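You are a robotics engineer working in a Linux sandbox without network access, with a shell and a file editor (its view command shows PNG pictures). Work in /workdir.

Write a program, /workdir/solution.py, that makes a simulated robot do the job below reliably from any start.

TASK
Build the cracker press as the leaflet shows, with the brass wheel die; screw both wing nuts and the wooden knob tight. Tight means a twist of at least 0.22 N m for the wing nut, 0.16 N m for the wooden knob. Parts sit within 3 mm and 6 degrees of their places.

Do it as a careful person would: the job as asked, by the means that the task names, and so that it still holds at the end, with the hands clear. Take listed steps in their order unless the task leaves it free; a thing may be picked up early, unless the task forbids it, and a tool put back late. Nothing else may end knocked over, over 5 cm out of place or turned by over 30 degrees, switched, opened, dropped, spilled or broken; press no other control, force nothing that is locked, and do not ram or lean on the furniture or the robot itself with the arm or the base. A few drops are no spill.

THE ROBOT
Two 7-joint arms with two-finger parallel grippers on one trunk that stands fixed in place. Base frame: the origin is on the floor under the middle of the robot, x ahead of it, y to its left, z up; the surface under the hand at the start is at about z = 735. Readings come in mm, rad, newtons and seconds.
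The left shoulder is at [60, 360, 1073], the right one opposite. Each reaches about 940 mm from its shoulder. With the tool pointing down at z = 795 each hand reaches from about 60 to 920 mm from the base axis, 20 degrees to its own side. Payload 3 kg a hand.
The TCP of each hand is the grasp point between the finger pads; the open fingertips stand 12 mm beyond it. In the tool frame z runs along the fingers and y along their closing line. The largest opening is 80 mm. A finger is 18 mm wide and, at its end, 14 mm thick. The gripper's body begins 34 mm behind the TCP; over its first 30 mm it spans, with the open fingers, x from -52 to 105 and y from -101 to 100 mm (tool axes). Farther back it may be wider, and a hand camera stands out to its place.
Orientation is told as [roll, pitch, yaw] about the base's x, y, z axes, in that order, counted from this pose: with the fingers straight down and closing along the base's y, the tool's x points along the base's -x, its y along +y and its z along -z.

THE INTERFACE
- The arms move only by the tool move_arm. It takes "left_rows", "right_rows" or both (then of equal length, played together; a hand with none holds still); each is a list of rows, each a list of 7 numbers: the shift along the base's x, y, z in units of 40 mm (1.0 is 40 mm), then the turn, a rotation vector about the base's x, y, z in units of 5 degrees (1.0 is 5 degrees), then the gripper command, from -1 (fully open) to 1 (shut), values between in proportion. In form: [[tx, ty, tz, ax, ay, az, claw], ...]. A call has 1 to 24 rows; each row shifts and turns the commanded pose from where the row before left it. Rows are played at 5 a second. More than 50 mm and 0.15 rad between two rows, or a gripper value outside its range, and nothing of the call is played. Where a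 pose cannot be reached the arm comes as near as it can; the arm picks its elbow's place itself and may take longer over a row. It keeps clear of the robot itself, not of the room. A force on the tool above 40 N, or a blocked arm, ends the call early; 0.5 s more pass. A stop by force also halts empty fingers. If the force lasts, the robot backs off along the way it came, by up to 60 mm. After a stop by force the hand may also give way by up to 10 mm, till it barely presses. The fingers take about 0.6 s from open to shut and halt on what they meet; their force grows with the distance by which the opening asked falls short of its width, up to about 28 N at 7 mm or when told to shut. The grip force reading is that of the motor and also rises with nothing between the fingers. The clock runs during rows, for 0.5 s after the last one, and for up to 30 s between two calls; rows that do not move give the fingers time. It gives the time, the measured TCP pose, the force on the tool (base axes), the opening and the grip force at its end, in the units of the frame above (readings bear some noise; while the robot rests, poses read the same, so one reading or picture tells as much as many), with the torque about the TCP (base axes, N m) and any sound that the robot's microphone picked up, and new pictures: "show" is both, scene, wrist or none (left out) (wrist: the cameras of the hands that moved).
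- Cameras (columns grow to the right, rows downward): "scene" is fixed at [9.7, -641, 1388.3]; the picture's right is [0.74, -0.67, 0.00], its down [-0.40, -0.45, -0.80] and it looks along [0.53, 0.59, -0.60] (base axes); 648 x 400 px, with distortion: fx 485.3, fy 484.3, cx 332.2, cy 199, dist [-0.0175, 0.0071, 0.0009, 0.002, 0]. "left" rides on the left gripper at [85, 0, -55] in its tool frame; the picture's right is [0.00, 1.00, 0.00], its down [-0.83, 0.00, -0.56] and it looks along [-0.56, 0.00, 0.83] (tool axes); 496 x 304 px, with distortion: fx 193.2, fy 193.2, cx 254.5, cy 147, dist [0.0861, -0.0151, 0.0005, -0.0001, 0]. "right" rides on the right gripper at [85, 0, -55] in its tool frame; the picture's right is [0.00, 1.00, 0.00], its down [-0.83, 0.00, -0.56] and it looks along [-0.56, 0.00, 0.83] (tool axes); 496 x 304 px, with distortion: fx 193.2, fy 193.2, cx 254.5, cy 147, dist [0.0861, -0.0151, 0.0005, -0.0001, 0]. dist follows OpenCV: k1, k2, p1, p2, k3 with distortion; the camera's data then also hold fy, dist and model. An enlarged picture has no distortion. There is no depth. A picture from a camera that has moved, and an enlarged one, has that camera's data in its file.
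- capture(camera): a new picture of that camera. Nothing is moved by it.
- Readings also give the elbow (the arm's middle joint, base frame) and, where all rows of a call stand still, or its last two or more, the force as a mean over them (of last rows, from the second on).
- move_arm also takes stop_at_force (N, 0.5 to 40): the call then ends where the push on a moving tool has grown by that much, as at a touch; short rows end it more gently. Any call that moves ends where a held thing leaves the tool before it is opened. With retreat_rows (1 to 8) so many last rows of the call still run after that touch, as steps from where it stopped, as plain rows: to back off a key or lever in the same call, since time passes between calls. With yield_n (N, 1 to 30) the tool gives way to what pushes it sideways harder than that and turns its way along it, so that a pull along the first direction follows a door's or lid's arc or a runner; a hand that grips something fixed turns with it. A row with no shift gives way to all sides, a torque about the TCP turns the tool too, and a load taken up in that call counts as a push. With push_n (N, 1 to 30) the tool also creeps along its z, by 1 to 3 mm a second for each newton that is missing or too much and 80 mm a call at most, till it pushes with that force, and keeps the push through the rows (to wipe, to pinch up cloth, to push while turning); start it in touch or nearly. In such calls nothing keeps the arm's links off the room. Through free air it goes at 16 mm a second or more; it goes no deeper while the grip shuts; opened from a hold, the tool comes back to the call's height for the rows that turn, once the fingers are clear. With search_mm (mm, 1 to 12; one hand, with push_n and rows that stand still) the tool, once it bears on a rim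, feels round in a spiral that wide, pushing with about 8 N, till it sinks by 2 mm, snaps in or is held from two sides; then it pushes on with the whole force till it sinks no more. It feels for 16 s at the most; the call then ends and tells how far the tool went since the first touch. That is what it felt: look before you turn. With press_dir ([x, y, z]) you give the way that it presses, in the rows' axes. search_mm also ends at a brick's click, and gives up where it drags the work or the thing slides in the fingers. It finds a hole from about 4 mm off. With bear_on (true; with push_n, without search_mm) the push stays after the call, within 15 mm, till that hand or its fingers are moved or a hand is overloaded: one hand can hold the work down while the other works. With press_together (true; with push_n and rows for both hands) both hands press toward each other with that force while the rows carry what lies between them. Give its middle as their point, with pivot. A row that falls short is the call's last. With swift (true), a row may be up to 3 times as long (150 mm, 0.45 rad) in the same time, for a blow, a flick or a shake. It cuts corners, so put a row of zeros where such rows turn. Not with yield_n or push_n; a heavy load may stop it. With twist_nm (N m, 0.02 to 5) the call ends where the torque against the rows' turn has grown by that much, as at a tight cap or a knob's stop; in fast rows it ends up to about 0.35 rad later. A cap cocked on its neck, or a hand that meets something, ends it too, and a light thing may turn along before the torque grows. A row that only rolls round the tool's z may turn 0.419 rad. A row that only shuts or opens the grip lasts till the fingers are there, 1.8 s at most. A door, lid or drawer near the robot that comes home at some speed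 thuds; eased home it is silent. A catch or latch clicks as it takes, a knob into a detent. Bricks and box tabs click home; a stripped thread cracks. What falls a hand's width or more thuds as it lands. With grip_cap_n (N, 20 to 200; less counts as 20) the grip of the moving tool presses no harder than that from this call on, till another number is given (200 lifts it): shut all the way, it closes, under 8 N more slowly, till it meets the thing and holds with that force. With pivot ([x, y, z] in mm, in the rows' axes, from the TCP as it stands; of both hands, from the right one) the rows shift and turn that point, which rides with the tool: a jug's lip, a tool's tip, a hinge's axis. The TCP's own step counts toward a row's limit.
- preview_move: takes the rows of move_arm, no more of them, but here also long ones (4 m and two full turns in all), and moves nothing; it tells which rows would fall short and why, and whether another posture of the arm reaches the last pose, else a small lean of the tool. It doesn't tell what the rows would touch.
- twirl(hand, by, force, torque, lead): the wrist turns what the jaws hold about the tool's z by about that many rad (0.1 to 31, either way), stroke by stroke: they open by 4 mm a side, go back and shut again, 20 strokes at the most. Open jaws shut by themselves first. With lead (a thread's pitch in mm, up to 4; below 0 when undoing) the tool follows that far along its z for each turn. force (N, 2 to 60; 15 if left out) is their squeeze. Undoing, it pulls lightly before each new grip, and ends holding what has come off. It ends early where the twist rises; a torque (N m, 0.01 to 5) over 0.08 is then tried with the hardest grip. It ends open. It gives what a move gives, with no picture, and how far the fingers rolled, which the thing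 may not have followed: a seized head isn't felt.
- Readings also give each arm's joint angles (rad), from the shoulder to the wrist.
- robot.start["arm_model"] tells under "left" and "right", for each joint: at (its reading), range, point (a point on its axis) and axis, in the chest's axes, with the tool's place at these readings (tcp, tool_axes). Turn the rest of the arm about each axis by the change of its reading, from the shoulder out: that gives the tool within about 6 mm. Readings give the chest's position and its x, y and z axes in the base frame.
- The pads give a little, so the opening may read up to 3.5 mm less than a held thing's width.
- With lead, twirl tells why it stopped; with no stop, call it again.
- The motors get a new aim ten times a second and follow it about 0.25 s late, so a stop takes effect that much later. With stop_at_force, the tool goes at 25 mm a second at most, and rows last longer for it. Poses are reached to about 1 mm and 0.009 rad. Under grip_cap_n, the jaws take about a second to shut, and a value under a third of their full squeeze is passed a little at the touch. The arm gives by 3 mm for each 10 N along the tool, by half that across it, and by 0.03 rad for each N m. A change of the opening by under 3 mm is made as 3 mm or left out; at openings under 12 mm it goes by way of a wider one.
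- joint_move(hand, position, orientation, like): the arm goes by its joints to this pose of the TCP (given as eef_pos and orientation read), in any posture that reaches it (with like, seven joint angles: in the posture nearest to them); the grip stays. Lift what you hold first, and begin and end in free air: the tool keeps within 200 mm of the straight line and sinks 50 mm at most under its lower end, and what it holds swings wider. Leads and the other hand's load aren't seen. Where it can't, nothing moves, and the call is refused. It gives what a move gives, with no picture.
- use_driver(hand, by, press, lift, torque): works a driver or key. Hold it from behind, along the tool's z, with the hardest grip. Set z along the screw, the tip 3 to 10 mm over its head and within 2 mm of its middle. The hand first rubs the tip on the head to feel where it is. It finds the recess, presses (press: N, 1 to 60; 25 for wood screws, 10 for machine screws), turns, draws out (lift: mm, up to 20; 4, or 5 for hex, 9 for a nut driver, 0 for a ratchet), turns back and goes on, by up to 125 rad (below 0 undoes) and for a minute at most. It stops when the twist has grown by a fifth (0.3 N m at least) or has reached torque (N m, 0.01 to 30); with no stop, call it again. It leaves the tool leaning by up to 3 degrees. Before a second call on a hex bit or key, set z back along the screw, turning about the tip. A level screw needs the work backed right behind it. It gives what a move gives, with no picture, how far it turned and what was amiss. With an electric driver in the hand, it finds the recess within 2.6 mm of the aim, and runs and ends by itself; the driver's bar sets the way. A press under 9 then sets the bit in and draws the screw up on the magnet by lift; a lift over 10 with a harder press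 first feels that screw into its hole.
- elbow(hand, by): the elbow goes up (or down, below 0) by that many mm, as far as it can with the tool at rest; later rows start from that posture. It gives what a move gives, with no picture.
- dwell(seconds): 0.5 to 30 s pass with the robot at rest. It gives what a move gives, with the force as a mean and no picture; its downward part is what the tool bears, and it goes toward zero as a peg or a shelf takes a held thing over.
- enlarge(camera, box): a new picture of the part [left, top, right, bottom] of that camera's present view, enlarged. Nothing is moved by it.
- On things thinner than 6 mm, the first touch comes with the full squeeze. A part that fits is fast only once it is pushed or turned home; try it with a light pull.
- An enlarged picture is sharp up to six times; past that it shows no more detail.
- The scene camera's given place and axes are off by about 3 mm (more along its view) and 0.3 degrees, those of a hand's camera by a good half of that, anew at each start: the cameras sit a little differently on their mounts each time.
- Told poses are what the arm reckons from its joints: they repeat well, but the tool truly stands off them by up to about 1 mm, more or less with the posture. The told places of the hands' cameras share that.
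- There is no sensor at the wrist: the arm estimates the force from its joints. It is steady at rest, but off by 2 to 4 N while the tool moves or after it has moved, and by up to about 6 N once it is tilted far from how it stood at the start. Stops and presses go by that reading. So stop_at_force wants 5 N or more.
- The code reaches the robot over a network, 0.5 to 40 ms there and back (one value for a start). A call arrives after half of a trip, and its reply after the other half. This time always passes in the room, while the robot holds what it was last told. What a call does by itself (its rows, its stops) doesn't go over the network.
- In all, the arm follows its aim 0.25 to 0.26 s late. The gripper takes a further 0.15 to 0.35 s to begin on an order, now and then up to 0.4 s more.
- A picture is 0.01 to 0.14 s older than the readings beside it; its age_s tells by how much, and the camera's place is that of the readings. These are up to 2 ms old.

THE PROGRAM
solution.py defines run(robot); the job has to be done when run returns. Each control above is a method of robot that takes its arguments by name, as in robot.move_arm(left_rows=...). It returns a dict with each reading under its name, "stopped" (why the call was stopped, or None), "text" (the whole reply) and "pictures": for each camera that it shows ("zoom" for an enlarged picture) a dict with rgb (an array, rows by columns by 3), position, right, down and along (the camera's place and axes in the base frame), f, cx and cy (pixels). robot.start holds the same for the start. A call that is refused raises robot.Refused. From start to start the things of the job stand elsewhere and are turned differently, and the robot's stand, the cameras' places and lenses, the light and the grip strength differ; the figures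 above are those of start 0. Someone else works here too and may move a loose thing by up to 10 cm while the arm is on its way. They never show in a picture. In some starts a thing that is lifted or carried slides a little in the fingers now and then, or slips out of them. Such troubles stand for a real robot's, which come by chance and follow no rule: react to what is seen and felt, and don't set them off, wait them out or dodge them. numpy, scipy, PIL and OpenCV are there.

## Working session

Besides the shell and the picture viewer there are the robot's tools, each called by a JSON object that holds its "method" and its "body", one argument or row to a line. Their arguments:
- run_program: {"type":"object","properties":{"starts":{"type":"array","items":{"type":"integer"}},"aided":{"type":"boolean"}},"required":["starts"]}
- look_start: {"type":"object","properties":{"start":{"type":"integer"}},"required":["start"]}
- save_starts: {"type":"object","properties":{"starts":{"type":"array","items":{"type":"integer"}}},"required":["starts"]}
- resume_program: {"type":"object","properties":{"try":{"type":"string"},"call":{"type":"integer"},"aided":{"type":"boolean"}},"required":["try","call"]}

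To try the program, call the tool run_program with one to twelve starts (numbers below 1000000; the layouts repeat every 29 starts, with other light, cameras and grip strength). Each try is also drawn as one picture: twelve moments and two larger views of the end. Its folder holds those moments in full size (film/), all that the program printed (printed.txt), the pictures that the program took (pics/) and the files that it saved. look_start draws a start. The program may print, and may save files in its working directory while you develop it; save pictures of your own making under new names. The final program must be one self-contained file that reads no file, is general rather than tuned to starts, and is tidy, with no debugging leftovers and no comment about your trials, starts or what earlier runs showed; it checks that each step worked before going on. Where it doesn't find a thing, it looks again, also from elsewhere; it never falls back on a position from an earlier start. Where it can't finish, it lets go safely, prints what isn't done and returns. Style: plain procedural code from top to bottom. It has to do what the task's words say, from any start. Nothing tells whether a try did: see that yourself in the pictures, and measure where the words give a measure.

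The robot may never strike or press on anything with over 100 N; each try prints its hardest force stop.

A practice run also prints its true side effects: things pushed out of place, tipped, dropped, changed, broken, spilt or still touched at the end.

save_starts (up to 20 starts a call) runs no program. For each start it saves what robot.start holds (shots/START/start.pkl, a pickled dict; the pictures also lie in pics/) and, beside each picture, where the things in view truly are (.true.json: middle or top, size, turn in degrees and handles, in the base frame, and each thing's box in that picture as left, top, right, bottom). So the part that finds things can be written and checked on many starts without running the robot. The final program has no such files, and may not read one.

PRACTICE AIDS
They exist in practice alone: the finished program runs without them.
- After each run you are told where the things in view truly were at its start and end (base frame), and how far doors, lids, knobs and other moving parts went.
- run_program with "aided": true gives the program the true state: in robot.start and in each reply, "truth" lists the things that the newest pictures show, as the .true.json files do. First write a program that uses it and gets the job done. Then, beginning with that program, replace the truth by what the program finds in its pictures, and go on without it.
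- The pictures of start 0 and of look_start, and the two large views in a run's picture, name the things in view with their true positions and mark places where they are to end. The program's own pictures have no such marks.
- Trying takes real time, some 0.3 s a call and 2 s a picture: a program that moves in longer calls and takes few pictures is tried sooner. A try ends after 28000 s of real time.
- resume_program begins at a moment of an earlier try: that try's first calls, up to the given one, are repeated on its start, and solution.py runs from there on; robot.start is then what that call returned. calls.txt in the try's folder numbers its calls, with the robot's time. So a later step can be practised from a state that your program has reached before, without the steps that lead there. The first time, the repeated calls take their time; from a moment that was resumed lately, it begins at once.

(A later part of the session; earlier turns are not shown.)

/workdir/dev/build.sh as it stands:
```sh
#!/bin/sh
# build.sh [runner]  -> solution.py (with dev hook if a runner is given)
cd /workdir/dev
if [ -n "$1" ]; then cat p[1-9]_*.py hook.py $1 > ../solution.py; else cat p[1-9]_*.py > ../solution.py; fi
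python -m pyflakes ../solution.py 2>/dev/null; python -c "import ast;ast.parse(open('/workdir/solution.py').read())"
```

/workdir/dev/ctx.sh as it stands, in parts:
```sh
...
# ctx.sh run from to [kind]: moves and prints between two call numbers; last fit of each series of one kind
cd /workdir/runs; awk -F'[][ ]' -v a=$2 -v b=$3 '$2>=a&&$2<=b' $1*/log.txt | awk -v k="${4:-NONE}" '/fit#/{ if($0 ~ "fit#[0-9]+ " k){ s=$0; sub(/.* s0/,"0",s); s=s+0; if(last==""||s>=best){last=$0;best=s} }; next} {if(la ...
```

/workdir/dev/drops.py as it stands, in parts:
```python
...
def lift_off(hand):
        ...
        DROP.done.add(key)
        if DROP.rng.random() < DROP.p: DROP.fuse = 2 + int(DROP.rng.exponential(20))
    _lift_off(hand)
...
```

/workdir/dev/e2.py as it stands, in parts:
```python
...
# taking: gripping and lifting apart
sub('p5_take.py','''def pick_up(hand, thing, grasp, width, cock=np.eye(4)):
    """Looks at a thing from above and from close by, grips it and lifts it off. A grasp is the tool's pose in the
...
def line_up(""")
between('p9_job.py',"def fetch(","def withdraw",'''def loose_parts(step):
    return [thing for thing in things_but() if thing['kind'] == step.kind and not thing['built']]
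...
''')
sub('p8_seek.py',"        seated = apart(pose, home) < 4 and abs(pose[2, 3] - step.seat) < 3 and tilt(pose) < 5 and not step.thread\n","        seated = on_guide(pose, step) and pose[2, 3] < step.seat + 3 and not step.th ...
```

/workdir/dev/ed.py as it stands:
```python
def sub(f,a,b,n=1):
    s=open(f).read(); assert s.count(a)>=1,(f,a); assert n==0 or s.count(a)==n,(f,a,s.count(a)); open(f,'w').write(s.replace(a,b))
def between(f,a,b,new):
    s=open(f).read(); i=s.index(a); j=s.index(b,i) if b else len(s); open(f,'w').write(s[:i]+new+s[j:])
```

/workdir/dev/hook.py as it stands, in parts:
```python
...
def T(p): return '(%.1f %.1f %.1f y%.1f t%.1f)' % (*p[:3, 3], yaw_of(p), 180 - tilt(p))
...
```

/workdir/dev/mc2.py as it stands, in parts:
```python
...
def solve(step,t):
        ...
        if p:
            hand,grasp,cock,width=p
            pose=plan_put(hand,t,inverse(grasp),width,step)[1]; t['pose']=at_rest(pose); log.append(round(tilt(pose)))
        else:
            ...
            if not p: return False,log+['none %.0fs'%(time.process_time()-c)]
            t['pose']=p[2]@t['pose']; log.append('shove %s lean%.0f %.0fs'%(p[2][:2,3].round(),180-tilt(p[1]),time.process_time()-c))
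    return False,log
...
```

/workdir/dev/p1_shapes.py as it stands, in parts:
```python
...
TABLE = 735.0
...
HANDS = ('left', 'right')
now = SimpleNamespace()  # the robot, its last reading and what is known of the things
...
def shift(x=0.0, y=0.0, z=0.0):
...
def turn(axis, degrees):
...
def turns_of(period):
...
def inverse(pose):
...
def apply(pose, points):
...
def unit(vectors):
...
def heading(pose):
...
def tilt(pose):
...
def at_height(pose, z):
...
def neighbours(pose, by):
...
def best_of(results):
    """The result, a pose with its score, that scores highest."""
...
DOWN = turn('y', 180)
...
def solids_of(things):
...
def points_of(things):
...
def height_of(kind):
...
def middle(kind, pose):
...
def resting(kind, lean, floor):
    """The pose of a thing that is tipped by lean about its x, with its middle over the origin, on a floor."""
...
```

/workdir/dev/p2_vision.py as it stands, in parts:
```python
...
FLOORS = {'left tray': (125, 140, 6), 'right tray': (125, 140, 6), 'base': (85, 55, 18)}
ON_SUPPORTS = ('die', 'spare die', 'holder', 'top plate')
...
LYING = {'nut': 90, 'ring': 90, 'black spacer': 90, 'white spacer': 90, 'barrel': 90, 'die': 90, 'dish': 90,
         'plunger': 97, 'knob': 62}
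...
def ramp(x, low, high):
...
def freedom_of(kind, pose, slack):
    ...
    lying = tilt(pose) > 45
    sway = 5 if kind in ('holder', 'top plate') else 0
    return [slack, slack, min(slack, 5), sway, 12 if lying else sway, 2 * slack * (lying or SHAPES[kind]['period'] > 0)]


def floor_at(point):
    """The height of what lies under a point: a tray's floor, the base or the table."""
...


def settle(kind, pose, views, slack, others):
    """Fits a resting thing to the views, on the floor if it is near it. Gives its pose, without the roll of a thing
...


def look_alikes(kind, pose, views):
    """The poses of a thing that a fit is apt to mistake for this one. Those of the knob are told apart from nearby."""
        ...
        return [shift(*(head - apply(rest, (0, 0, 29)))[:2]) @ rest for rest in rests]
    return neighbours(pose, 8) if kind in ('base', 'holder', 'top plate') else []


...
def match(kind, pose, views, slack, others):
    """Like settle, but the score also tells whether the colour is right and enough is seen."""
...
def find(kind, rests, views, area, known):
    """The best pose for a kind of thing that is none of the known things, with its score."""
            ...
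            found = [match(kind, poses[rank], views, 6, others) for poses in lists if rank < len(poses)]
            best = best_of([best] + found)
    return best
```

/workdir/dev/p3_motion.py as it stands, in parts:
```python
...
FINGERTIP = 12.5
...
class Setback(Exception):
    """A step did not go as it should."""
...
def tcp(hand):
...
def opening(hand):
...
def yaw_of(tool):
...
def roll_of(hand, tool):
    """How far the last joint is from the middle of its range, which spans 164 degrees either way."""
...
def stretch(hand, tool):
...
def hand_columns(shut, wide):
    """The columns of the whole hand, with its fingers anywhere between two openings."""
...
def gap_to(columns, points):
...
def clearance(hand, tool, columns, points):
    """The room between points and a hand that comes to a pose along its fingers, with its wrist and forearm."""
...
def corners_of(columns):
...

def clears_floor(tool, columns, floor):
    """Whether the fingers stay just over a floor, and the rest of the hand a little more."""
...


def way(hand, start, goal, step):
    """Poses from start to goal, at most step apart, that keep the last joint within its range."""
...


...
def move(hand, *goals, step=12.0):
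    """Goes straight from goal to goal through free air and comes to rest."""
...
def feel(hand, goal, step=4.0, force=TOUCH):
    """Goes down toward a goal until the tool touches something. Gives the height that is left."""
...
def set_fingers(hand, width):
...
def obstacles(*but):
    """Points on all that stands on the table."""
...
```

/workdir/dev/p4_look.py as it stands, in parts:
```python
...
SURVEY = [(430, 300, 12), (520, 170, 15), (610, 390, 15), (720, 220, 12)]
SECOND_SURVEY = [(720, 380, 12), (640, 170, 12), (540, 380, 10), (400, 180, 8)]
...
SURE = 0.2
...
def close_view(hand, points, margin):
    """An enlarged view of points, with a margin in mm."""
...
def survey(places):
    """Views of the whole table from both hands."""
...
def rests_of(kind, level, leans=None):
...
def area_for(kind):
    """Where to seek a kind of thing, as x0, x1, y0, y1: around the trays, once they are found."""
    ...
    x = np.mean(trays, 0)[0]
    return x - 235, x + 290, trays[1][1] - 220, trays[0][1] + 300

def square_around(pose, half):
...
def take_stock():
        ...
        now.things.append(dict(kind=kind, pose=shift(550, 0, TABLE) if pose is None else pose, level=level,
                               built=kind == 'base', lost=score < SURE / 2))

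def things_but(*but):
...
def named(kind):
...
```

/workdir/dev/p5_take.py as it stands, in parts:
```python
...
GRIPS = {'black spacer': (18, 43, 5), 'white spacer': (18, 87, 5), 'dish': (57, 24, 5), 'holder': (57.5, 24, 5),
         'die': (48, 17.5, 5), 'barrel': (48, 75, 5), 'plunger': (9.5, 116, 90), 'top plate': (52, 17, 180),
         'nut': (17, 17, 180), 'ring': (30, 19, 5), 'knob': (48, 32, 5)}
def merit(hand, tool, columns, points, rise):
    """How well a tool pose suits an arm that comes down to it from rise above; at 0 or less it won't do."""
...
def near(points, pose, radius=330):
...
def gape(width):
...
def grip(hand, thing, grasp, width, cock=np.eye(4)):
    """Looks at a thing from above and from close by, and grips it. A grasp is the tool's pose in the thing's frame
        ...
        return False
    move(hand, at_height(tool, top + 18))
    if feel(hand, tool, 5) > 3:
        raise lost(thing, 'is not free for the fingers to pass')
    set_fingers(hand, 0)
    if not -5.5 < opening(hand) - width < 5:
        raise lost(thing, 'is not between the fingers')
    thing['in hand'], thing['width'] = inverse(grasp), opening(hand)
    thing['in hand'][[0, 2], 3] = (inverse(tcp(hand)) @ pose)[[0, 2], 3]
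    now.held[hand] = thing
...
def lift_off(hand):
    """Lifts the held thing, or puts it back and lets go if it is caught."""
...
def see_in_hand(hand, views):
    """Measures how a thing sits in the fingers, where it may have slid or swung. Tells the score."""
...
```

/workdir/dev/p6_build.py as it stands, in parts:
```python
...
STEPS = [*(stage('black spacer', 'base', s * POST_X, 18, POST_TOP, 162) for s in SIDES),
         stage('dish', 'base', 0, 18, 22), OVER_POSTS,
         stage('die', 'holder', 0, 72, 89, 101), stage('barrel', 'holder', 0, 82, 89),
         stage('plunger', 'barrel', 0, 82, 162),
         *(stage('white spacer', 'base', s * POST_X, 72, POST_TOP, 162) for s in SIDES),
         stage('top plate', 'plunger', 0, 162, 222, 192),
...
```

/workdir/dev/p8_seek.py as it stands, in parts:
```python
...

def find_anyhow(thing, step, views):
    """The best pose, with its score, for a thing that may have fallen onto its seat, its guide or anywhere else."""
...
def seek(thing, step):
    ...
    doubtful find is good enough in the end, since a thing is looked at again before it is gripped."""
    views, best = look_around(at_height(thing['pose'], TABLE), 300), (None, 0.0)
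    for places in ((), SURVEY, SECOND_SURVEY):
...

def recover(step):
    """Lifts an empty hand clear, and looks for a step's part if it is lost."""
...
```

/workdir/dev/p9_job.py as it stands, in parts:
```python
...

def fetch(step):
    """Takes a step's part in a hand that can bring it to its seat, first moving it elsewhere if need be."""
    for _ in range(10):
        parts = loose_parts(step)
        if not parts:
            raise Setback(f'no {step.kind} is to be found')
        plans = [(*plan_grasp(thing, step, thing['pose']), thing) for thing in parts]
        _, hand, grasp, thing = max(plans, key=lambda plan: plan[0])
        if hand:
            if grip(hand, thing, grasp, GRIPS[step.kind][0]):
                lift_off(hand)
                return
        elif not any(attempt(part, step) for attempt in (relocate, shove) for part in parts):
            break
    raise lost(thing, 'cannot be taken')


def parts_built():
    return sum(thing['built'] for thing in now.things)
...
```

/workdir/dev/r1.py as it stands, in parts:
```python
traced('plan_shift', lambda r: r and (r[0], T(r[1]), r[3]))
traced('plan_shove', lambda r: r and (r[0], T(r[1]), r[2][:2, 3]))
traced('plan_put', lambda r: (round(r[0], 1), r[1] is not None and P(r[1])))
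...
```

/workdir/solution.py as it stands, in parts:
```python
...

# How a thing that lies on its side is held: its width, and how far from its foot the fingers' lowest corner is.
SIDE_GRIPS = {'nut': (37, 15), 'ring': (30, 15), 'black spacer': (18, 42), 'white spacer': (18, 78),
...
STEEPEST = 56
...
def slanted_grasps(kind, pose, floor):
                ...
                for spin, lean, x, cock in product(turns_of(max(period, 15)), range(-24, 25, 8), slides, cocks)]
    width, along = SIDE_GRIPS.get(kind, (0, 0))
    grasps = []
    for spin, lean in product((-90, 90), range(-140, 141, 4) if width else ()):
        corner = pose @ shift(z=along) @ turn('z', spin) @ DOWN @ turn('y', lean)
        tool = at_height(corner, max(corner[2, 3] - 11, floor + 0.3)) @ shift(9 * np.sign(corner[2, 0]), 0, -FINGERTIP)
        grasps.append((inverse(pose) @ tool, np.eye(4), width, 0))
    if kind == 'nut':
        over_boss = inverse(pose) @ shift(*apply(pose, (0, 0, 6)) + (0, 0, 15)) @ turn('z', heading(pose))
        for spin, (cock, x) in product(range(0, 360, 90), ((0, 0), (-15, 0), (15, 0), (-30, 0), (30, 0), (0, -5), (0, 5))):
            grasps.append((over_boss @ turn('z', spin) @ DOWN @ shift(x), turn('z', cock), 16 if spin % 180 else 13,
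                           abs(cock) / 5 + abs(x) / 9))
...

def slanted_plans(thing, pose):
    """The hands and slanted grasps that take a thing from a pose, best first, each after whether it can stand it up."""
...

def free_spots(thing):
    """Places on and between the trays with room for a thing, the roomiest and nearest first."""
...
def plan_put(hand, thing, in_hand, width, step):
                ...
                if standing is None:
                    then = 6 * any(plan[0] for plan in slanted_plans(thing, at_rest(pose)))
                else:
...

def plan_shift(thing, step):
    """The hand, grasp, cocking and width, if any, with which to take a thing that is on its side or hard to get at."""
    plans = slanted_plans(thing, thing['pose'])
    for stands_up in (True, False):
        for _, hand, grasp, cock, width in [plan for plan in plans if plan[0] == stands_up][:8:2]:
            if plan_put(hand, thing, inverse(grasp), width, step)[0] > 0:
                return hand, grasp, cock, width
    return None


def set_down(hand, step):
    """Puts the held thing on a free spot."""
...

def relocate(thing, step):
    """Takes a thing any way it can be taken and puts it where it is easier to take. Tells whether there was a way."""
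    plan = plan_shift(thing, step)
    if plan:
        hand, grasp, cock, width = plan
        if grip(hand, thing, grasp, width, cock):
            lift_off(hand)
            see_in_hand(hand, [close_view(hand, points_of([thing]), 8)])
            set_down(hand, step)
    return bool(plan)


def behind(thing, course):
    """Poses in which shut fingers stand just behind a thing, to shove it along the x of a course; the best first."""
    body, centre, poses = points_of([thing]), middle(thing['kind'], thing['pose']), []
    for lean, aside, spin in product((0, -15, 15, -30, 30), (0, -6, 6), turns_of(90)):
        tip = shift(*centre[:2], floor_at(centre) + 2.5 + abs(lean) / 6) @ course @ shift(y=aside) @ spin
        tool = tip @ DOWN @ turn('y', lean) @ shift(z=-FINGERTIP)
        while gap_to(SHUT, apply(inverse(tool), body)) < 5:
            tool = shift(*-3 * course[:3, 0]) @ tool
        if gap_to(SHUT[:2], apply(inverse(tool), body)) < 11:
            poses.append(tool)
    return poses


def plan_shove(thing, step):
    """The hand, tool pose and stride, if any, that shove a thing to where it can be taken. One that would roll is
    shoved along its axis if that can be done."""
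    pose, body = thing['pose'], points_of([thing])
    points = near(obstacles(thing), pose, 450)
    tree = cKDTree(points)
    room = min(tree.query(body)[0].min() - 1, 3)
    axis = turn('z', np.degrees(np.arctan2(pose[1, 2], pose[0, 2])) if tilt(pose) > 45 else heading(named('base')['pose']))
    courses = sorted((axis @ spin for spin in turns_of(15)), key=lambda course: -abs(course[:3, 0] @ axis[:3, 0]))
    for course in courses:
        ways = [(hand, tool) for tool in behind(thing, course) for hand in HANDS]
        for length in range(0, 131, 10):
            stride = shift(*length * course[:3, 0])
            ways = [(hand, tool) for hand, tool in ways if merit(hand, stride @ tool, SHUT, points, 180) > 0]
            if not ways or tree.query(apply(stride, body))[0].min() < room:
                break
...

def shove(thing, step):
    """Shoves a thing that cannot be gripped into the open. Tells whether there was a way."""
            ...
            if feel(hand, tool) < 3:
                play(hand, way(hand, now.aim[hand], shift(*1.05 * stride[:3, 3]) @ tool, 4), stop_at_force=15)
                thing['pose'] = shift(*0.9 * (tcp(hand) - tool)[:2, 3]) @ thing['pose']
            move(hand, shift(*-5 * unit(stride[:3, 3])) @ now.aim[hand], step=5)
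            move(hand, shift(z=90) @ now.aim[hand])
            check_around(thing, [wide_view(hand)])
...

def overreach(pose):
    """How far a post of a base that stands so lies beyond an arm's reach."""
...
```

View /workdir/dev/m.png

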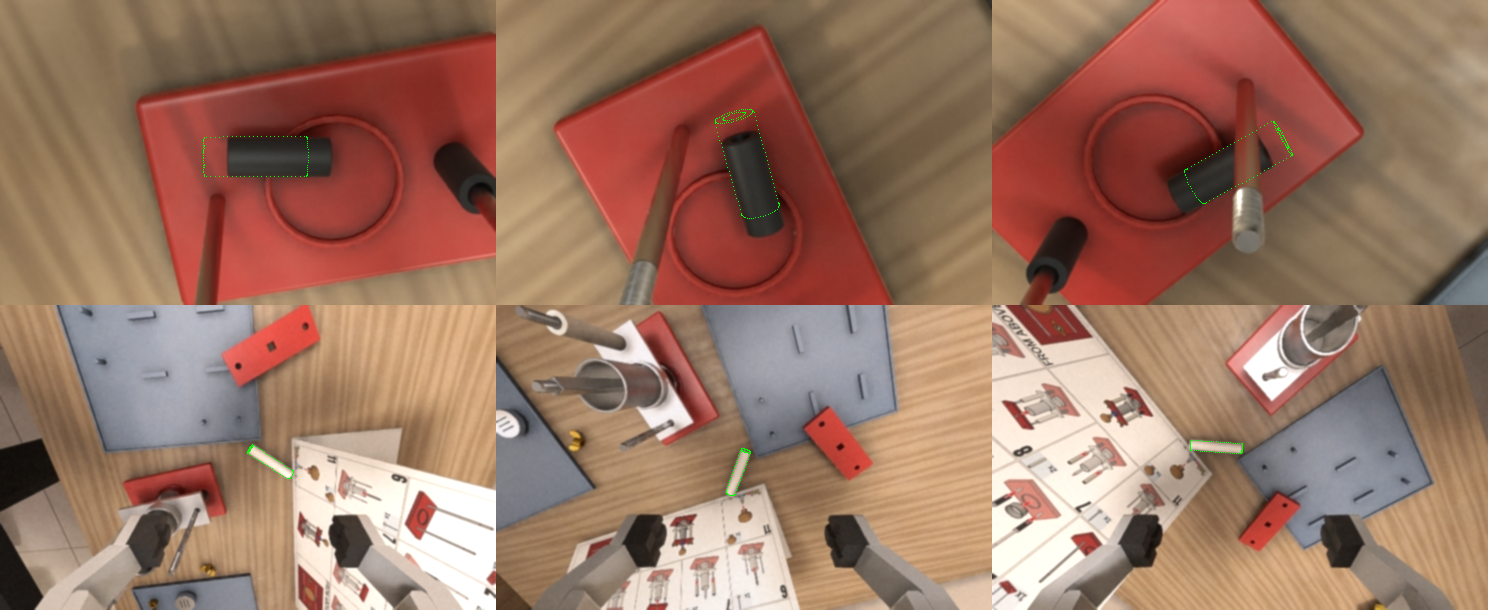

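```bash
cd /workdir/dev; cat > e.py <<'EOF'
from ed import *
between('p2_vision.py','def floor_at(point):','def settle(','''def floor_at(points):
    """The height of what lies under points: a tray's floor, the base or the table."""
    height = TABLE
    for thing in now.things:
        if thing['kind'] in FLOORS:
            *half, top = FLOORS[thing['kind']]
            inside = (np.abs(apply(inverse(thing['pose']), points)[..., :2]) < half).all(-1)
            height = np.maximum(height, TABLE + top * inside)
    return height


''')
sub('p2_vision.py',"sway = 5 if kind in ('holder', 'top plate') else 0","sway = 5 if kind in ('holder', 'top plate') or lying and kind != 'nut' else 0")
sub('p2_vision.py',"""    return neighbours(pose, 8) if kind in ('base', 'holder', 'top plate') else []
""","""    if tilt(pose) > 80:
        return [pose @ shift(z=z) for z in (-10, 10, -20, 20)]
    return neighbours(pose, 8) if kind in ('base', 'holder', 'top plate') else []
""")
sub('p2_vision.py',"""            best = best_of([best] + found)
    return best""","""            best = best_of([best] + found)
    if 0.1 < best[1] < 0.55 and kind != 'nut':
        best = best_of([best] + [match(kind, pose, views, 6, others) for pose in look_alikes(kind, best[0], views)])
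    return best""")
between('p3_motion.py','def clears_floor(','def way(','''def clears_floor(tool, columns, floor=None):
    """Whether the fingers stay just over a floor, or over what lies under them, and the rest of the hand a bit more."""
    corners = corners_of(columns)
    points = apply(tool, corners)
    return (points[:, 2] > (floor_at(points) if floor is None else floor) + np.where(corners[:, 2] > -30, 0.8, 4)).all()


''')
sub('p4_look.py',"return x - 235, x + 290,","return x - 200, x + 290,")
sub('p4_look.py',"built=kind == 'base', lost=score < SURE / 2))","built=kind == 'base', lost=score < SURE / 2, misses=0))")
sub('p5_take.py',"""    move(hand, at_height(tool, top + 18))
    if feel(hand, tool, 5) > 3:
        raise lost(thing, 'is not free for the fingers to pass')
    set_fingers(hand, 0)
    if not -5.5 < opening(hand) - width < 5:
        raise lost(thing, 'is not between the fingers')
""","""    move(hand, at_height(tool, top + 18))
    reached = feel(hand, tool, 5) <= 3
    if reached:
        set_fingers(hand, 0)
    if not (reached and -5.5 < opening(hand) - width < 5):
        thing['misses'] += 1
        raise lost(thing, 'is not between the fingers')
""")
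between('p7_shift.py','# How a thing that lies on its side is held','BALANCE','''# How a thing that lies on its side is held: its width, and how far from its foot the fingers' lowest corner may be.
SIDE_GRIPS = {'nut': (37, [15]), 'ring': (30, [15]), 'black spacer': (18, [42, 28]), 'white spacer': (18, [78, 50]),
              'barrel': (48, [72, 45]), 'plunger': (9.5, [105, 70, 40]), 'knob': (48, [34]), 'die': (48, [13]),
              'dish': (57, [18])}
TUBES = ('black spacer', 'white spacer', 'barrel', 'ring')
''')
sub('p7_shift.py',"""    width, along = SIDE_GRIPS.get(kind, (0, 0))
    grasps = []
    for spin, lean in product((-90, 90), range(-140, 141, 4) if width else ()):
""","""    width, places = SIDE_GRIPS.get(kind, (0, []))
    grasps = []
    for along, spin, lean in product(places, (-90, 90), range(-140, 141, 4)):
""")
sub('p7_shift.py',"grasps.append((inverse(pose) @ tool, np.eye(4), width, 0))","grasps.append((inverse(pose) @ tool, np.eye(4), width, (places[0] - along) / 5))")
sub('p7_shift.py',"""        for spin, (cock, x) in product(range(0, 360, 90), ((0, 0), (-15, 0), (15, 0), (-30, 0), (30, 0), (0, -5), (0, 5))):
""","""        variants = [(cock, 0) for cock in range(-30, 31, 15)] + [(0, -5), (0, 5)]
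        for spin, (cock, x) in product(range(0, 360, 90), variants):
""")
between('p7_shift.py','def slanted_plans(','def free_spots(','''def slanted_plans(thing, pose, least=0):
    """The ways, best first, to take a thing from a pose with a slanted grasp of more than the least merit. A tube on
    its side may be taken by either end."""
    kind, plans = thing['kind'], []
    points, floor = near(obstacles(thing), pose), floor_at(middle(kind, pose))
    ends = [pose, pose @ shift(z=height_of(kind)) @ DOWN] if kind in TUBES and tilt(pose) > 45 else [pose]
    for end in ends:
        for grasp, cock, width, cost in slanted_grasps(kind, end, floor):
            tool, columns = end @ grasp @ cock, hand_columns(width, gape(width))
            if tilt(tool) < 180 - STEEPEST or not clears_floor(tool, columns):
                continue
            for hand in HANDS:
                value = merit(hand, tool, columns, points, 180)
                if value > least:
                    standing = stance(kind, inverse(grasp), width, 0.58)
                    rank = cost + (180 - tilt(tool)) / 10 + stretch(hand, tool) / 100 - min(value, 6)
                    rank += 30 if standing is None else (tilt(standing) + standing[2, 3]) / 3
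                    plans.append(SimpleNamespace(hand=hand, pose=end, grasp=grasp, cock=cock, width=width, rank=rank,
                                                 stands_up=standing is not None))
    return sorted(plans, key=lambda plan: plan.rank)


''')
sub('p7_shift.py',"any(plan[0] for plan in slanted_plans(thing, at_rest(pose)))","any(plan.stands_up for plan in slanted_plans(thing, at_rest(pose)))")
between('p7_shift.py','def plan_shift(','def set_down(','''def plan_shift(thing, step):
    """A slanted plan, if there is one, after which the thing can be put where it is easier to take."""
    plans = slanted_plans(thing, thing['pose'])
    for stands_up in (True, False):
        for plan in [plan for plan in plans if plan.stands_up == stands_up][:8:2]:
            if plan_put(plan.hand, thing, inverse(plan.grasp), plan.width, step)[0] > 0:
                return plan
    return None


''')
between('p7_shift.py','def relocate(','def shove(','''def relocate(thing, step):
    """Takes a thing any way it can be taken and puts it where it is easier to take. Tells whether there was a way."""
    plan = plan_shift(thing, step)
    if plan:
        thing['pose'] = plan.pose
        if grip(plan.hand, thing, plan.grasp, plan.width, plan.cock):
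            lift_off(plan.hand)
            see_in_hand(plan.hand, [close_view(plan.hand, points_of([thing]), 8)])
            set_down(plan.hand, step)
    return bool(plan)


def behind(thing, course):
    """Poses in which shut fingers stand just behind a thing, to shove it along the x of a course; the best first."""
    body, centre, poses = points_of([thing]), middle(thing['kind'], thing['pose']), []
    for lean, aside, spin in product((0, -15, 15, -30, 30, -42, 42), (0, -6, 6), turns_of(90)):
        tip = shift(*centre[:2], body[:, 2].min() + 2.5 + abs(lean) / 6) @ course @ shift(y=aside) @ spin
        tool = tip @ DOWN @ turn('y', lean) @ shift(z=-FINGERTIP)
        while gap_to(SHUT, apply(inverse(tool), body)) < 5:
            tool = shift(*-3 * course[:3, 0]) @ tool
        if gap_to(SHUT[:4], apply(inverse(tool), body)) < 10:
            poses.append(tool)
    return poses


def plan_shove(thing, step):
    """The hand, tool pose and stride, if any, that shove a thing to where it is easily taken. Since one on its side
    may roll, the courses nearest to its axis are tried first."""
    pose, body = thing['pose'], points_of([thing])
    points = near(obstacles(thing), pose, 600)
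    tree = cKDTree(points)
    axis = turn('z', heading(pose) + 90 if tilt(pose) > 45 else heading(named('base')['pose']))
    courses = sorted((axis @ spin for spin in turns_of(15)), key=lambda course: -abs(course[:3, 0] @ axis[:3, 0]))
    for course in courses:
        ways, most = list(product(HANDS, behind(thing, course))), None
        for length in range(0, 301, 10):
            stride = shift(*length * course[:3, 0])
            crowding = ramp(tree.query(apply(stride, body), distance_upper_bound=4)[0], 4, 0).sum()
            most = most or 1.5 * crowding + 1
            ways = [(hand, tool) for hand, tool in ways if crowding <= most and clears_floor(stride @ tool, SHUT)
                    and merit(hand, stride @ tool, SHUT, points, 180) > 0]
            if not ways:
                break
            if length in (40, 70, 100, 140, 190, 240, 300) and (
                    plan_grasp(thing, step, stride @ pose)[0] > 2 or slanted_plans(thing, stride @ pose, 2)):
                return *ways[0], stride
    return None


''')
sub('p7_shift.py','''def overreach(pose):''','''def make_way(thing, step):
    """Moves a thing to where it is easier to take, by a shove first if the fingers keep missing it. Tells whether
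    there was a way."""
    ways = relocate, shove
    if thing['misses'] > 1:
        ways, thing['misses'] = ways[::-1], 0
    return any(attempt(thing, step) for attempt in ways)


def overreach(pose):''')
between('p9_job.py','def fetch(step):','def parts_built','''def fetch(step):
    """Takes a step's part in a hand that can bring it to its seat, first moving it elsewhere if need be."""
    for _ in range(10):
        plans = [(*plan_grasp(thing, step, thing['pose']), thing) for thing in loose_parts(step)]
        if not plans:
            raise Setback(f'no {step.kind} is to be found')
        plans.sort(key=lambda plan: -plan[0])
        _, hand, grasp, thing = plans[0]
        if hand and thing['misses'] < 2:
            if grip(hand, thing, grasp, GRIPS[step.kind][0]):
                lift_off(hand)
                return
        elif not any(make_way(part, step) for *_, part in plans):
            break
    raise lost(thing, 'cannot be taken')


''')
between('p8_seek.py','def find_anyhow(','def recover(','''def find_anyhow(thing, step, views, mirages=()):
    """The best pose, with its score, for a thing that may have fallen onto its seat, its guide or anywhere else."""
    kind, known = thing['kind'], things_but(thing) + list(mirages)
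    found = [look_at_seat(step, seat_of(step, step.seat), views, solids_of(known))]
    if found[0][1] < 0.45 or step.thread:
        leans = (0, LYING[kind]) if kind in LYING else (0,)
        rests = rests_of(kind, 3, leans) + (rests_of(kind, 12) if kind in ON_SUPPORTS else [])
        found += [find(kind, rests, views, area_for(kind), known),
                  find(kind, rests_of(kind, 18, leans), views, square_around(named('base')['pose'], 110), known)]
        for height in np.arange(step.seat + 6, step.entry + 1, 6) if kind != 'die' else ():
            found += [match(kind, seat_of(step, height) @ spin, views, 4, solids_of(known))
                      for spin in (turns_of(30)[:6] if kind == 'nut' else [np.eye(4)])]
    return best_of(found)


def seek(thing, step):
    """Looks for a lost thing around its last place, and then all over the table; takes a closer look if in doubt. A
    doubtful find is good enough in the end, since a thing is looked at again before it is gripped."""
    views, mirages, best = look_around(thing['pose'], 300), [], (None, 0.0)
    for places in ((), (), SURVEY, SECOND_SURVEY, ()):
        if best[1] < 0.36:
            views += survey(places)
            pose, score = find_anyhow(thing, step, views, mirages)
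            if 0 < score < 0.55:
                mirages.append(dict(thing, pose=pose))
                pose, score = find_anyhow(thing, step, look_around(shift(*middle(step.kind, pose)), 70))
            best = best_of([best, (pose, score)])
    pose, score = best
    if score > SURE:
        seated = score > 0.36 and on_guide(pose, step) and pose[2, 3] < step.seat + 3 and not step.thread
        thing.update(pose=seat_of(step, step.seat) if seated else pose, level=floor_at(pose[:3, 3]) - TABLE,
                     lost=False, built=seated)


''')
sub('p8_seek.py',"look_around(thing['pose'], 300)","look_around(at_height(thing['pose'], TABLE), 300)")
sub('r1.py',"r and (r[0], T(r[1]), r[3])","r and (r.hand, T(r.grasp), r.width, r.stands_up)")
sub('mc2.py',"""            hand,grasp,cock,width=p
            pose=plan_put(hand,t,inverse(grasp),width,step)[1]""","""            t['pose']=p.pose
            pose=plan_put(p.hand,t,inverse(p.grasp),p.width,step)[1]""")
EOF
python e.py; cat > t.py <<'EOF'
from mc2 import *
def case(r,ck,k,ids,start=None):
    load(r,ck); step=STEPS[k]
    t=[t for t in now.things if t['kind']==step.kind and not t['built']][0]; t['lost']=True
    c=time.process_time(); p,s=find_anyhow(t,step,[V(r,i) for i in ids]); print(r,middle(step.kind,p),heading(p),tilt(p),s,time.process_time()-c)
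    t['pose']=p; t['lost']=False
    if start: print('shove',plan_shove(t,step)[2][:2,3])
    print(solve(step,t),flush=True)
if sys.argv[1]=='0':
    case('031_start16','fail',1,[30,31,32]); case('031_start16','fail',1,[33,34,35]); case('031_start19','fail',11,[185,186,187],1)
else:
    case('031_start17','fail',5,[77,78,79]); case('031_start18','fail',8,[173,174,175])
EOF
(timeout 560 python t.py 0 > o1.txt 2>&1 &  timeout 560 python t.py 1 > o2.txt 2>&1; wait); cat o1.txt o2.txt
```

```text
031_start16 [458.08  35.41 762.29] -114.88117302908722 90.73100638222819 0.6885274418048941 15.947639676999998
(True, ['shove [-39.   7.] lean30 19s', 0])
031_start16 [459.01  35.27 762.55] -115.00618019987444 88.2969141344914 0.46331671267341384 11.067941101999999
(True, ['shove [-39.   7.] lean30 18s', 0])
031_start19 [ 500.35 -272.89  743.18] -9.647210034117942 90.6165448648223 0.6340409063139755 3.2830323489999955
shove [ 6.7  39.43]
(True, [91, 18])
031_start17 [ 717.47 -106.05  760.14] -13.103910773490458 91.81688299091816 0.46455039734607817 9.870868780999999
(False, ['none 42s'])
031_start18 [808.24  72.73 746.43] 49.90343663365062 82.81466929504641 0.6906165220062752 9.792795357000003
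(False, ['none 16s'])
```

```bash
cd /workdir/dev; cat > t.py <<'EOF'
from mc2 import *
def case(r,k,p):
    load(r,'fail'); step=STEPS[k]
    t=[t for t in now.things if t['kind']==step.kind and not t['built']][0]; t['pose']=p; t['lost']=False
    lf=named('leaflet')['pose']; print('leaflet',lf[:3,3],heading(lf),'thing in leaflet frame',apply(inverse(lf),middle(step.kind,p)))
    pose, body = p, points_of([t]); points = near(obstacles(t), pose, 600); tree = cKDTree(points)
    axis = turn('z', heading(pose) + 90)
    for spin in range(0,360,15):
        course=axis@turn('z',spin); b=behind(t,course); ways=list(product(HANDS,b)); most=None; why=''
        for length in range(0,301,10):
            stride = shift(*length * course[:3, 0]); cr=ramp(tree.query(apply(stride, body), distance_upper_bound=4)[0], 4, 0).sum(); most=most or 1.5*cr+1
            if cr>most: why='crowd'; break
            ways=[(h,tl) for h,tl in ways if clears_floor(stride @ tl, SHUT) and merit(h, stride @ tl, SHUT, points, 180) > 0]
            if not ways: why='hand'; break
        if length: print(course[:2,0],len(b),length,why,end='; ')
    print()
    for end in (p,p@shift(z=height_of(step.kind))@DOWN):
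      for h in HANDS:
        best=[]
        for g,c,w,_ in slanted_grasps(step.kind,end,735):
            tl=end@g
            if tilt(tl)>124 and clears_floor(tl,hand_columns(w,gape(w))): best.append((round(merit(h,tl,hand_columns(w,gape(w)),points,180),1),round(stretch(h,tl)),round(roll_of(h,tl)),round(180-tilt(tl)),round(clearance(h,tl,hand_columns(w,gape(w)),points))))
        print(h,sorted(best)[-2:],sorted(best,key=lambda b:b[-1])[-2:])
case('031_start17',5,shift(717,-106)@turn('z',167)@resting('barrel',90,735))
case('031_start18',8,shift(808.5,73)@turn('z',51)@resting('white spacer',90,735))
EOF
python t.py | sed 's/np.float64//g'
```

```text
leaflet [743.93   6.83 741.14] -1.8810951491597583 thing in leaflet frame [ -23.21 -113.65   17.73]
[0.96 0.29] 24 10 crowd; [0.85 0.53] 24 10 crowd; [0.68 0.73] 24 10 crowd; [-0.03  1.  ] 24 50 hand; 
left [((-15.1), 703, -23, 22, -29), ((-12.3), 705, -24, 10, -25)] [(-99.0, 770, -23, 30, -24), (-99.0, 802, -23, 46, -23)]
right [((-17.4), 705, 11, 34, -34), ((-15.9), 701, 9, 26, -28)] [(-99.0, 588, -170, 30, -24), (-99.0, 578, -169, 46, -23)]
left [((-14.6), 703, -22, 26, -28), ((-13.9), 706, -22, 22, -28)] [(-99.0, 757, 159, 14, -20), (-99.0, 840, -20, 54, -18)]
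right [((-20.0), 575, 13, 26, -20), ((-20.0), 579, 13, 22, -20)] [((-20.1), 589, 13, 14, -20), (-99.0, 563, -167, 54, -18)]
leaflet [848.57 -97.6  740.48] 0.2248355806739129 thing in leaflet frame [-39.4  170.76   3.38]
[ 0.91 -0.41] 75 10 crowd; [ 0.99 -0.16] 75 10 crowd; 
left [((-19.7), 674, 27, 22, -21), ((-17.6), 705, 27, 10, -35)] [(-99.0, 770, 27, 14, -10), (-99.0, 755, 27, 10, -8)]
right [(-99.0, 870, -112, 42, -38), (-99.0, 878, -112, 46, -37)] [(-99.0, 792, -114, 6, -8), (-99.0, 798, -114, 10, -7)]
left [((-9.6), 639, 26, 22, -10), ((-9.1), 648, 26, 18, -9)] [(-99.0, 776, 27, 18, -7), (-99.0, 760, 27, 14, -4)]
right [(-99.0, 851, -114, 42, -38), (-99.0, 859, -114, 46, -38)] [(-99.0, 794, -115, 10, -4), (-99.0, 800, -115, 14, -2)]
```

```bash
cd /workdir/dev; cat > e.py <<'EOF'
from ed import *
between('p7_shift.py','def behind(','def shove(','''def behind(thing, course):
    """Poses in which shut fingers stand just behind a thing, to shove it along the x of a course; the best first."""
    body, centre = points_of([thing]), middle(thing['kind'], thing['pose'])
    height = max(body[:, 2].min() + 2.5, body[:, 2].max() - 34)
    yaws = sorted(range(0, 360, 30), key=lambda yaw: yaw % 90 > 0)
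    for lean, aside, yaw in product((0, -15, 15, -30, 30, -42, 42), (0, -6, 6), yaws):
        tip = shift(*centre[:2], height + abs(lean) / 6) @ course @ shift(y=aside) @ turn('z', yaw)
        tool = tip @ DOWN @ turn('y', lean) @ shift(z=-FINGERTIP)
        while (gap := gap_to(SHUT, apply(inverse(tool), body))) < 5:
            tool = shift(*(gap - 6.5) * course[:3, 0]) @ tool
        if gap_to(SHUT[:4], apply(inverse(tool), body)) < 10:
            yield tool


def free_run(body, tree, course):
    """How far the points of a body can go along the x of a course before they come closer to those of a tree."""
    lengths = np.arange(0, 311, 10)
    gaps = np.array([tree.query(body + length * course[:3, 0], distance_upper_bound=4)[0] for length in lengths])
    crowding = ramp(gaps, 4, 0).sum(1)
    return lengths[crowding > 1.5 * crowding[0] + 1].min(initial=310) - 10


def plan_shove(thing, step):
    """The hand, tool pose and stride, if any, that shove a thing to where it is easily taken. Since one on its side
    may roll, the courses nearest to its axis are tried first."""
    pose, points = thing['pose'], near(obstacles(thing), thing['pose'], 600)
    tree = cKDTree(points)

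    def passes(hand, tool):
        return clears_floor(tool, SHUT) and merit(hand, tool, SHUT, points, 180) > 0

    def handy(place):
        return plan_grasp(thing, step, place)[0] > 2 or slanted_plans(thing, place, 2)

    axis = turn('z', heading(pose) + 90 if tilt(pose) > 45 else heading(named('base')['pose']))
    for course in sorted((axis @ spin for spin in turns_of(15)), key=lambda course: -abs(course[:3, 0] @ axis[:3, 0])):
        run = free_run(points_of([thing]), tree, course)
        strides = [length * course[:3, 0] for length in (30, 60, 90, 130, 180, 240, 300) if length <= run]
        stride = next((stride for stride in strides if handy(shift(*stride) @ pose)), None)
        for tool in behind(thing, course) if stride is not None else ():
            for hand in HANDS:
                if all(passes(hand, shift(*share * stride) @ tool) for share in np.linspace(0, 1, 12)):
                    return hand, tool, stride
    return None


''')
sub('p7_shift.py',"shift(*1.05 * stride[:3, 3]) @ tool","shift(*stride) @ tool")
sub('p7_shift.py',"""                thing['pose'] = shift(*0.9 * (tcp(hand) - tool)[:2, 3]) @ thing['pose']
            move(hand, shift(*-5 * unit(stride[:3, 3])) @ now.aim[hand], step=5)
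""","""                thing['pose'] = shift(*(tcp(hand) - tool)[:2, 3] - 6 * unit(stride[:2])) @ thing['pose']
                move(hand, shift(*-5 * unit(stride)) @ now.aim[hand], step=5)
""")
sub('p7_shift.py',"(30, 60, 90, 130, 180, 240, 300) if length <= run]\n        stride = next((stride for stride in strides if handy(shift(*stride) @ pose)), None)","(35, 65, 95, 135, 185, 245, 300) if length <= run]\n        stride = next((stride for stride in strides if handy(shift(*stride - 8 * unit(stride)) @ pose)), None)")
sub('r1.py',"r[2][:2, 3])","r[2][:2])")
sub('mc2.py',"t['pose']=p[2]@t['pose']","t['pose']=shift(*p[2]-6*unit(p[2]))@t['pose']")
sub('mc2.py',"p[2][:2,3].round()","p[2][:2].round()")
EOF
python e.py; cat > t.py <<'EOF'
from mc2 import *
def case(r,k,p):
    load(r,'fail'); step=STEPS[k]
    t=[t for t in now.things if t['kind']==step.kind and not t['built']][0]; t['pose']=p; t['lost']=False
    print(r,solve(step,t),flush=True)
case('031_start17',5,shift(717,-106)@turn('z',167)@resting('barrel',90,735))
case('031_start18',8,shift(808.5,73)@turn('z',51)@resting('white spacer',90,735))
case('031_start16',1,shift(459,35)@turn('z',-115)@resting('black spacer',90,757))
EOF
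(timeout 570 sh -c "python t.py; python mc2.py worse1.pkl" > o1.txt 2>&1 &  timeout 570 python mc2.py worse2.pkl > o2.txt 2>&1; wait); cat o1.txt o2.txt
```

```text
031_start17 (False, ['none 43s'])
031_start18 (False, ['none 13s'])
031_start16 (True, ['shove [-32.  15.] lean30 4s', 0])
0 14 nut t90 [ 775. -102.  743.] press False ['none 28s']
1 12 white spacer t90 [920. 225. 744.] near False ['none 25s']
2 18 barrel t90 [770.  30. 759.] press True [92, 10]
3 2 top plate t0 [916. 177. 741.] near False ['none 6s']
4 16 barrel t90 [654.  15. 759.] press True [0]
0 10 knob t62 [752.   7. 754.] press False ['none 14s']
1 7 dish t0 [805. -50. 744.] press False ['none 26s']
2 10 black spacer t90 [783. 186. 744.] near False ['none 32s']
3 17 plunger t97 [645. -78. 748.] press True ['shove [ 31. -16.] lean15 30s', 4]
```

```bash
cd /workdir/dev; cat > t.py <<'EOF'
from mc2 import *
def case(r,k,p):
    load(r,'fail'); step=STEPS[k]
    t=[t for t in now.things if t['kind']==step.kind and not t['built']][0]; t['pose']=p; t['lost']=False
    pose, body = p, points_of([t]); points = near(obstacles(t), pose, 600); tree = cKDTree(points)
    axis = turn('z', heading(pose) + 90)
    for spin in range(0,360,15):
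        course=axis@turn('z',spin); run=free_run(body,tree,course)
        if run<30: continue
        ok=[l for l in (35,65,95,135,185,245,300) if l<=run and slanted_plans(t,shift(*(l-8)*course[:3,0])@p,2)]
        best=max([(round(merit(h,tl,SHUT,points,180),1),h,round(180-tilt(tl)),round(yaw_of(tl))) for tl in behind(t,course) if clears_floor(tl,SHUT) for h in HANDS],default=None)
        print(course[:2,0],run,ok,best,flush=True)
if sys.argv[1]=='0': case('031_start17',5,shift(717,-106)@turn('z',167)@resting('barrel',90,735))
else: case('031_start18',8,shift(808.5,73)@turn('z',51)@resting('white spacer',90,735))
EOF
(timeout 560 python t.py 0 > o1.txt 2>&1 &  timeout 560 python t.py 1 > o2.txt 2>&1; wait); cat o1.txt o2.txt | sed 's/np.float64//g'
```

```text
[-0.22 -0.97] 220 [95, 135, 185] ((-7.2), 'right', 15, -43)
[ 0.03 -1.  ] 30 [] ((-5.0), 'right', 15, -58)
[-0.03  1.  ] 260 [] ((10.8), 'right', 30, 32)
[-0.29  0.96] 100 [] ((4.8), 'right', 30, 17)
[-0.53  0.85] 70 [] ((-4.7), 'right', 30, 32)
[-0.73  0.68] 70 [] ((-5.4), 'right', 15, -13)
[-0.88  0.47] 80 [65] ((-6.2), 'right', 15, -178)
[-0.97  0.22] 100 [65, 95] ((-8.7), 'right', 15, 167)
[-1.   -0.03] 90 [65] ((-7.0), 'right', 15, -178)
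[-0.96 -0.29] 40 [] ((-9.8), 'right', 15, -163)
[-0.85 -0.53] 40 [] ((-7.2), 'left', 15, -178)
[-0.68 -0.73] 50 [] ((-7.4), 'left', 15, 167)
[-0.47 -0.88] 80 [] ((-8.9), 'left', 15, 32)
[-0.99  0.16] 40 [] ((-12.1), 'left', 30, 171)
[-0.99 -0.1 ] 70 [] ((-18.1), 'left', 30, -174)
[-0.93 -0.36] 60 [] ((-10.1), 'left', 15, -39)
[-0.81 -0.59] 70 [] ((-0.6), 'left', 15, -54)
[-0.63 -0.78] 90 [] ((-0.5), 'left', 15, -69)
[-0.41 -0.91] 120 [] ((6.6), 'left', 15, -54)
[-0.16 -0.99] 270 [185, 245] ((3.2), 'left', 15, -69)
[ 0.1  -0.99] 40 [] ((2.8), 'left', 15, -54)
```

```bash
cd /workdir/dev; sed -i 's/if DROP.rng.random() < DROP.p:/if DROP.rng.random() < (0.15 if key[0] < 7 else 0.45 if key[0] < 10 else 0.9):/' drops.py; cat drops.py r1.py > r3.py; ./build.sh r3.py
```

```text
(no output)
```

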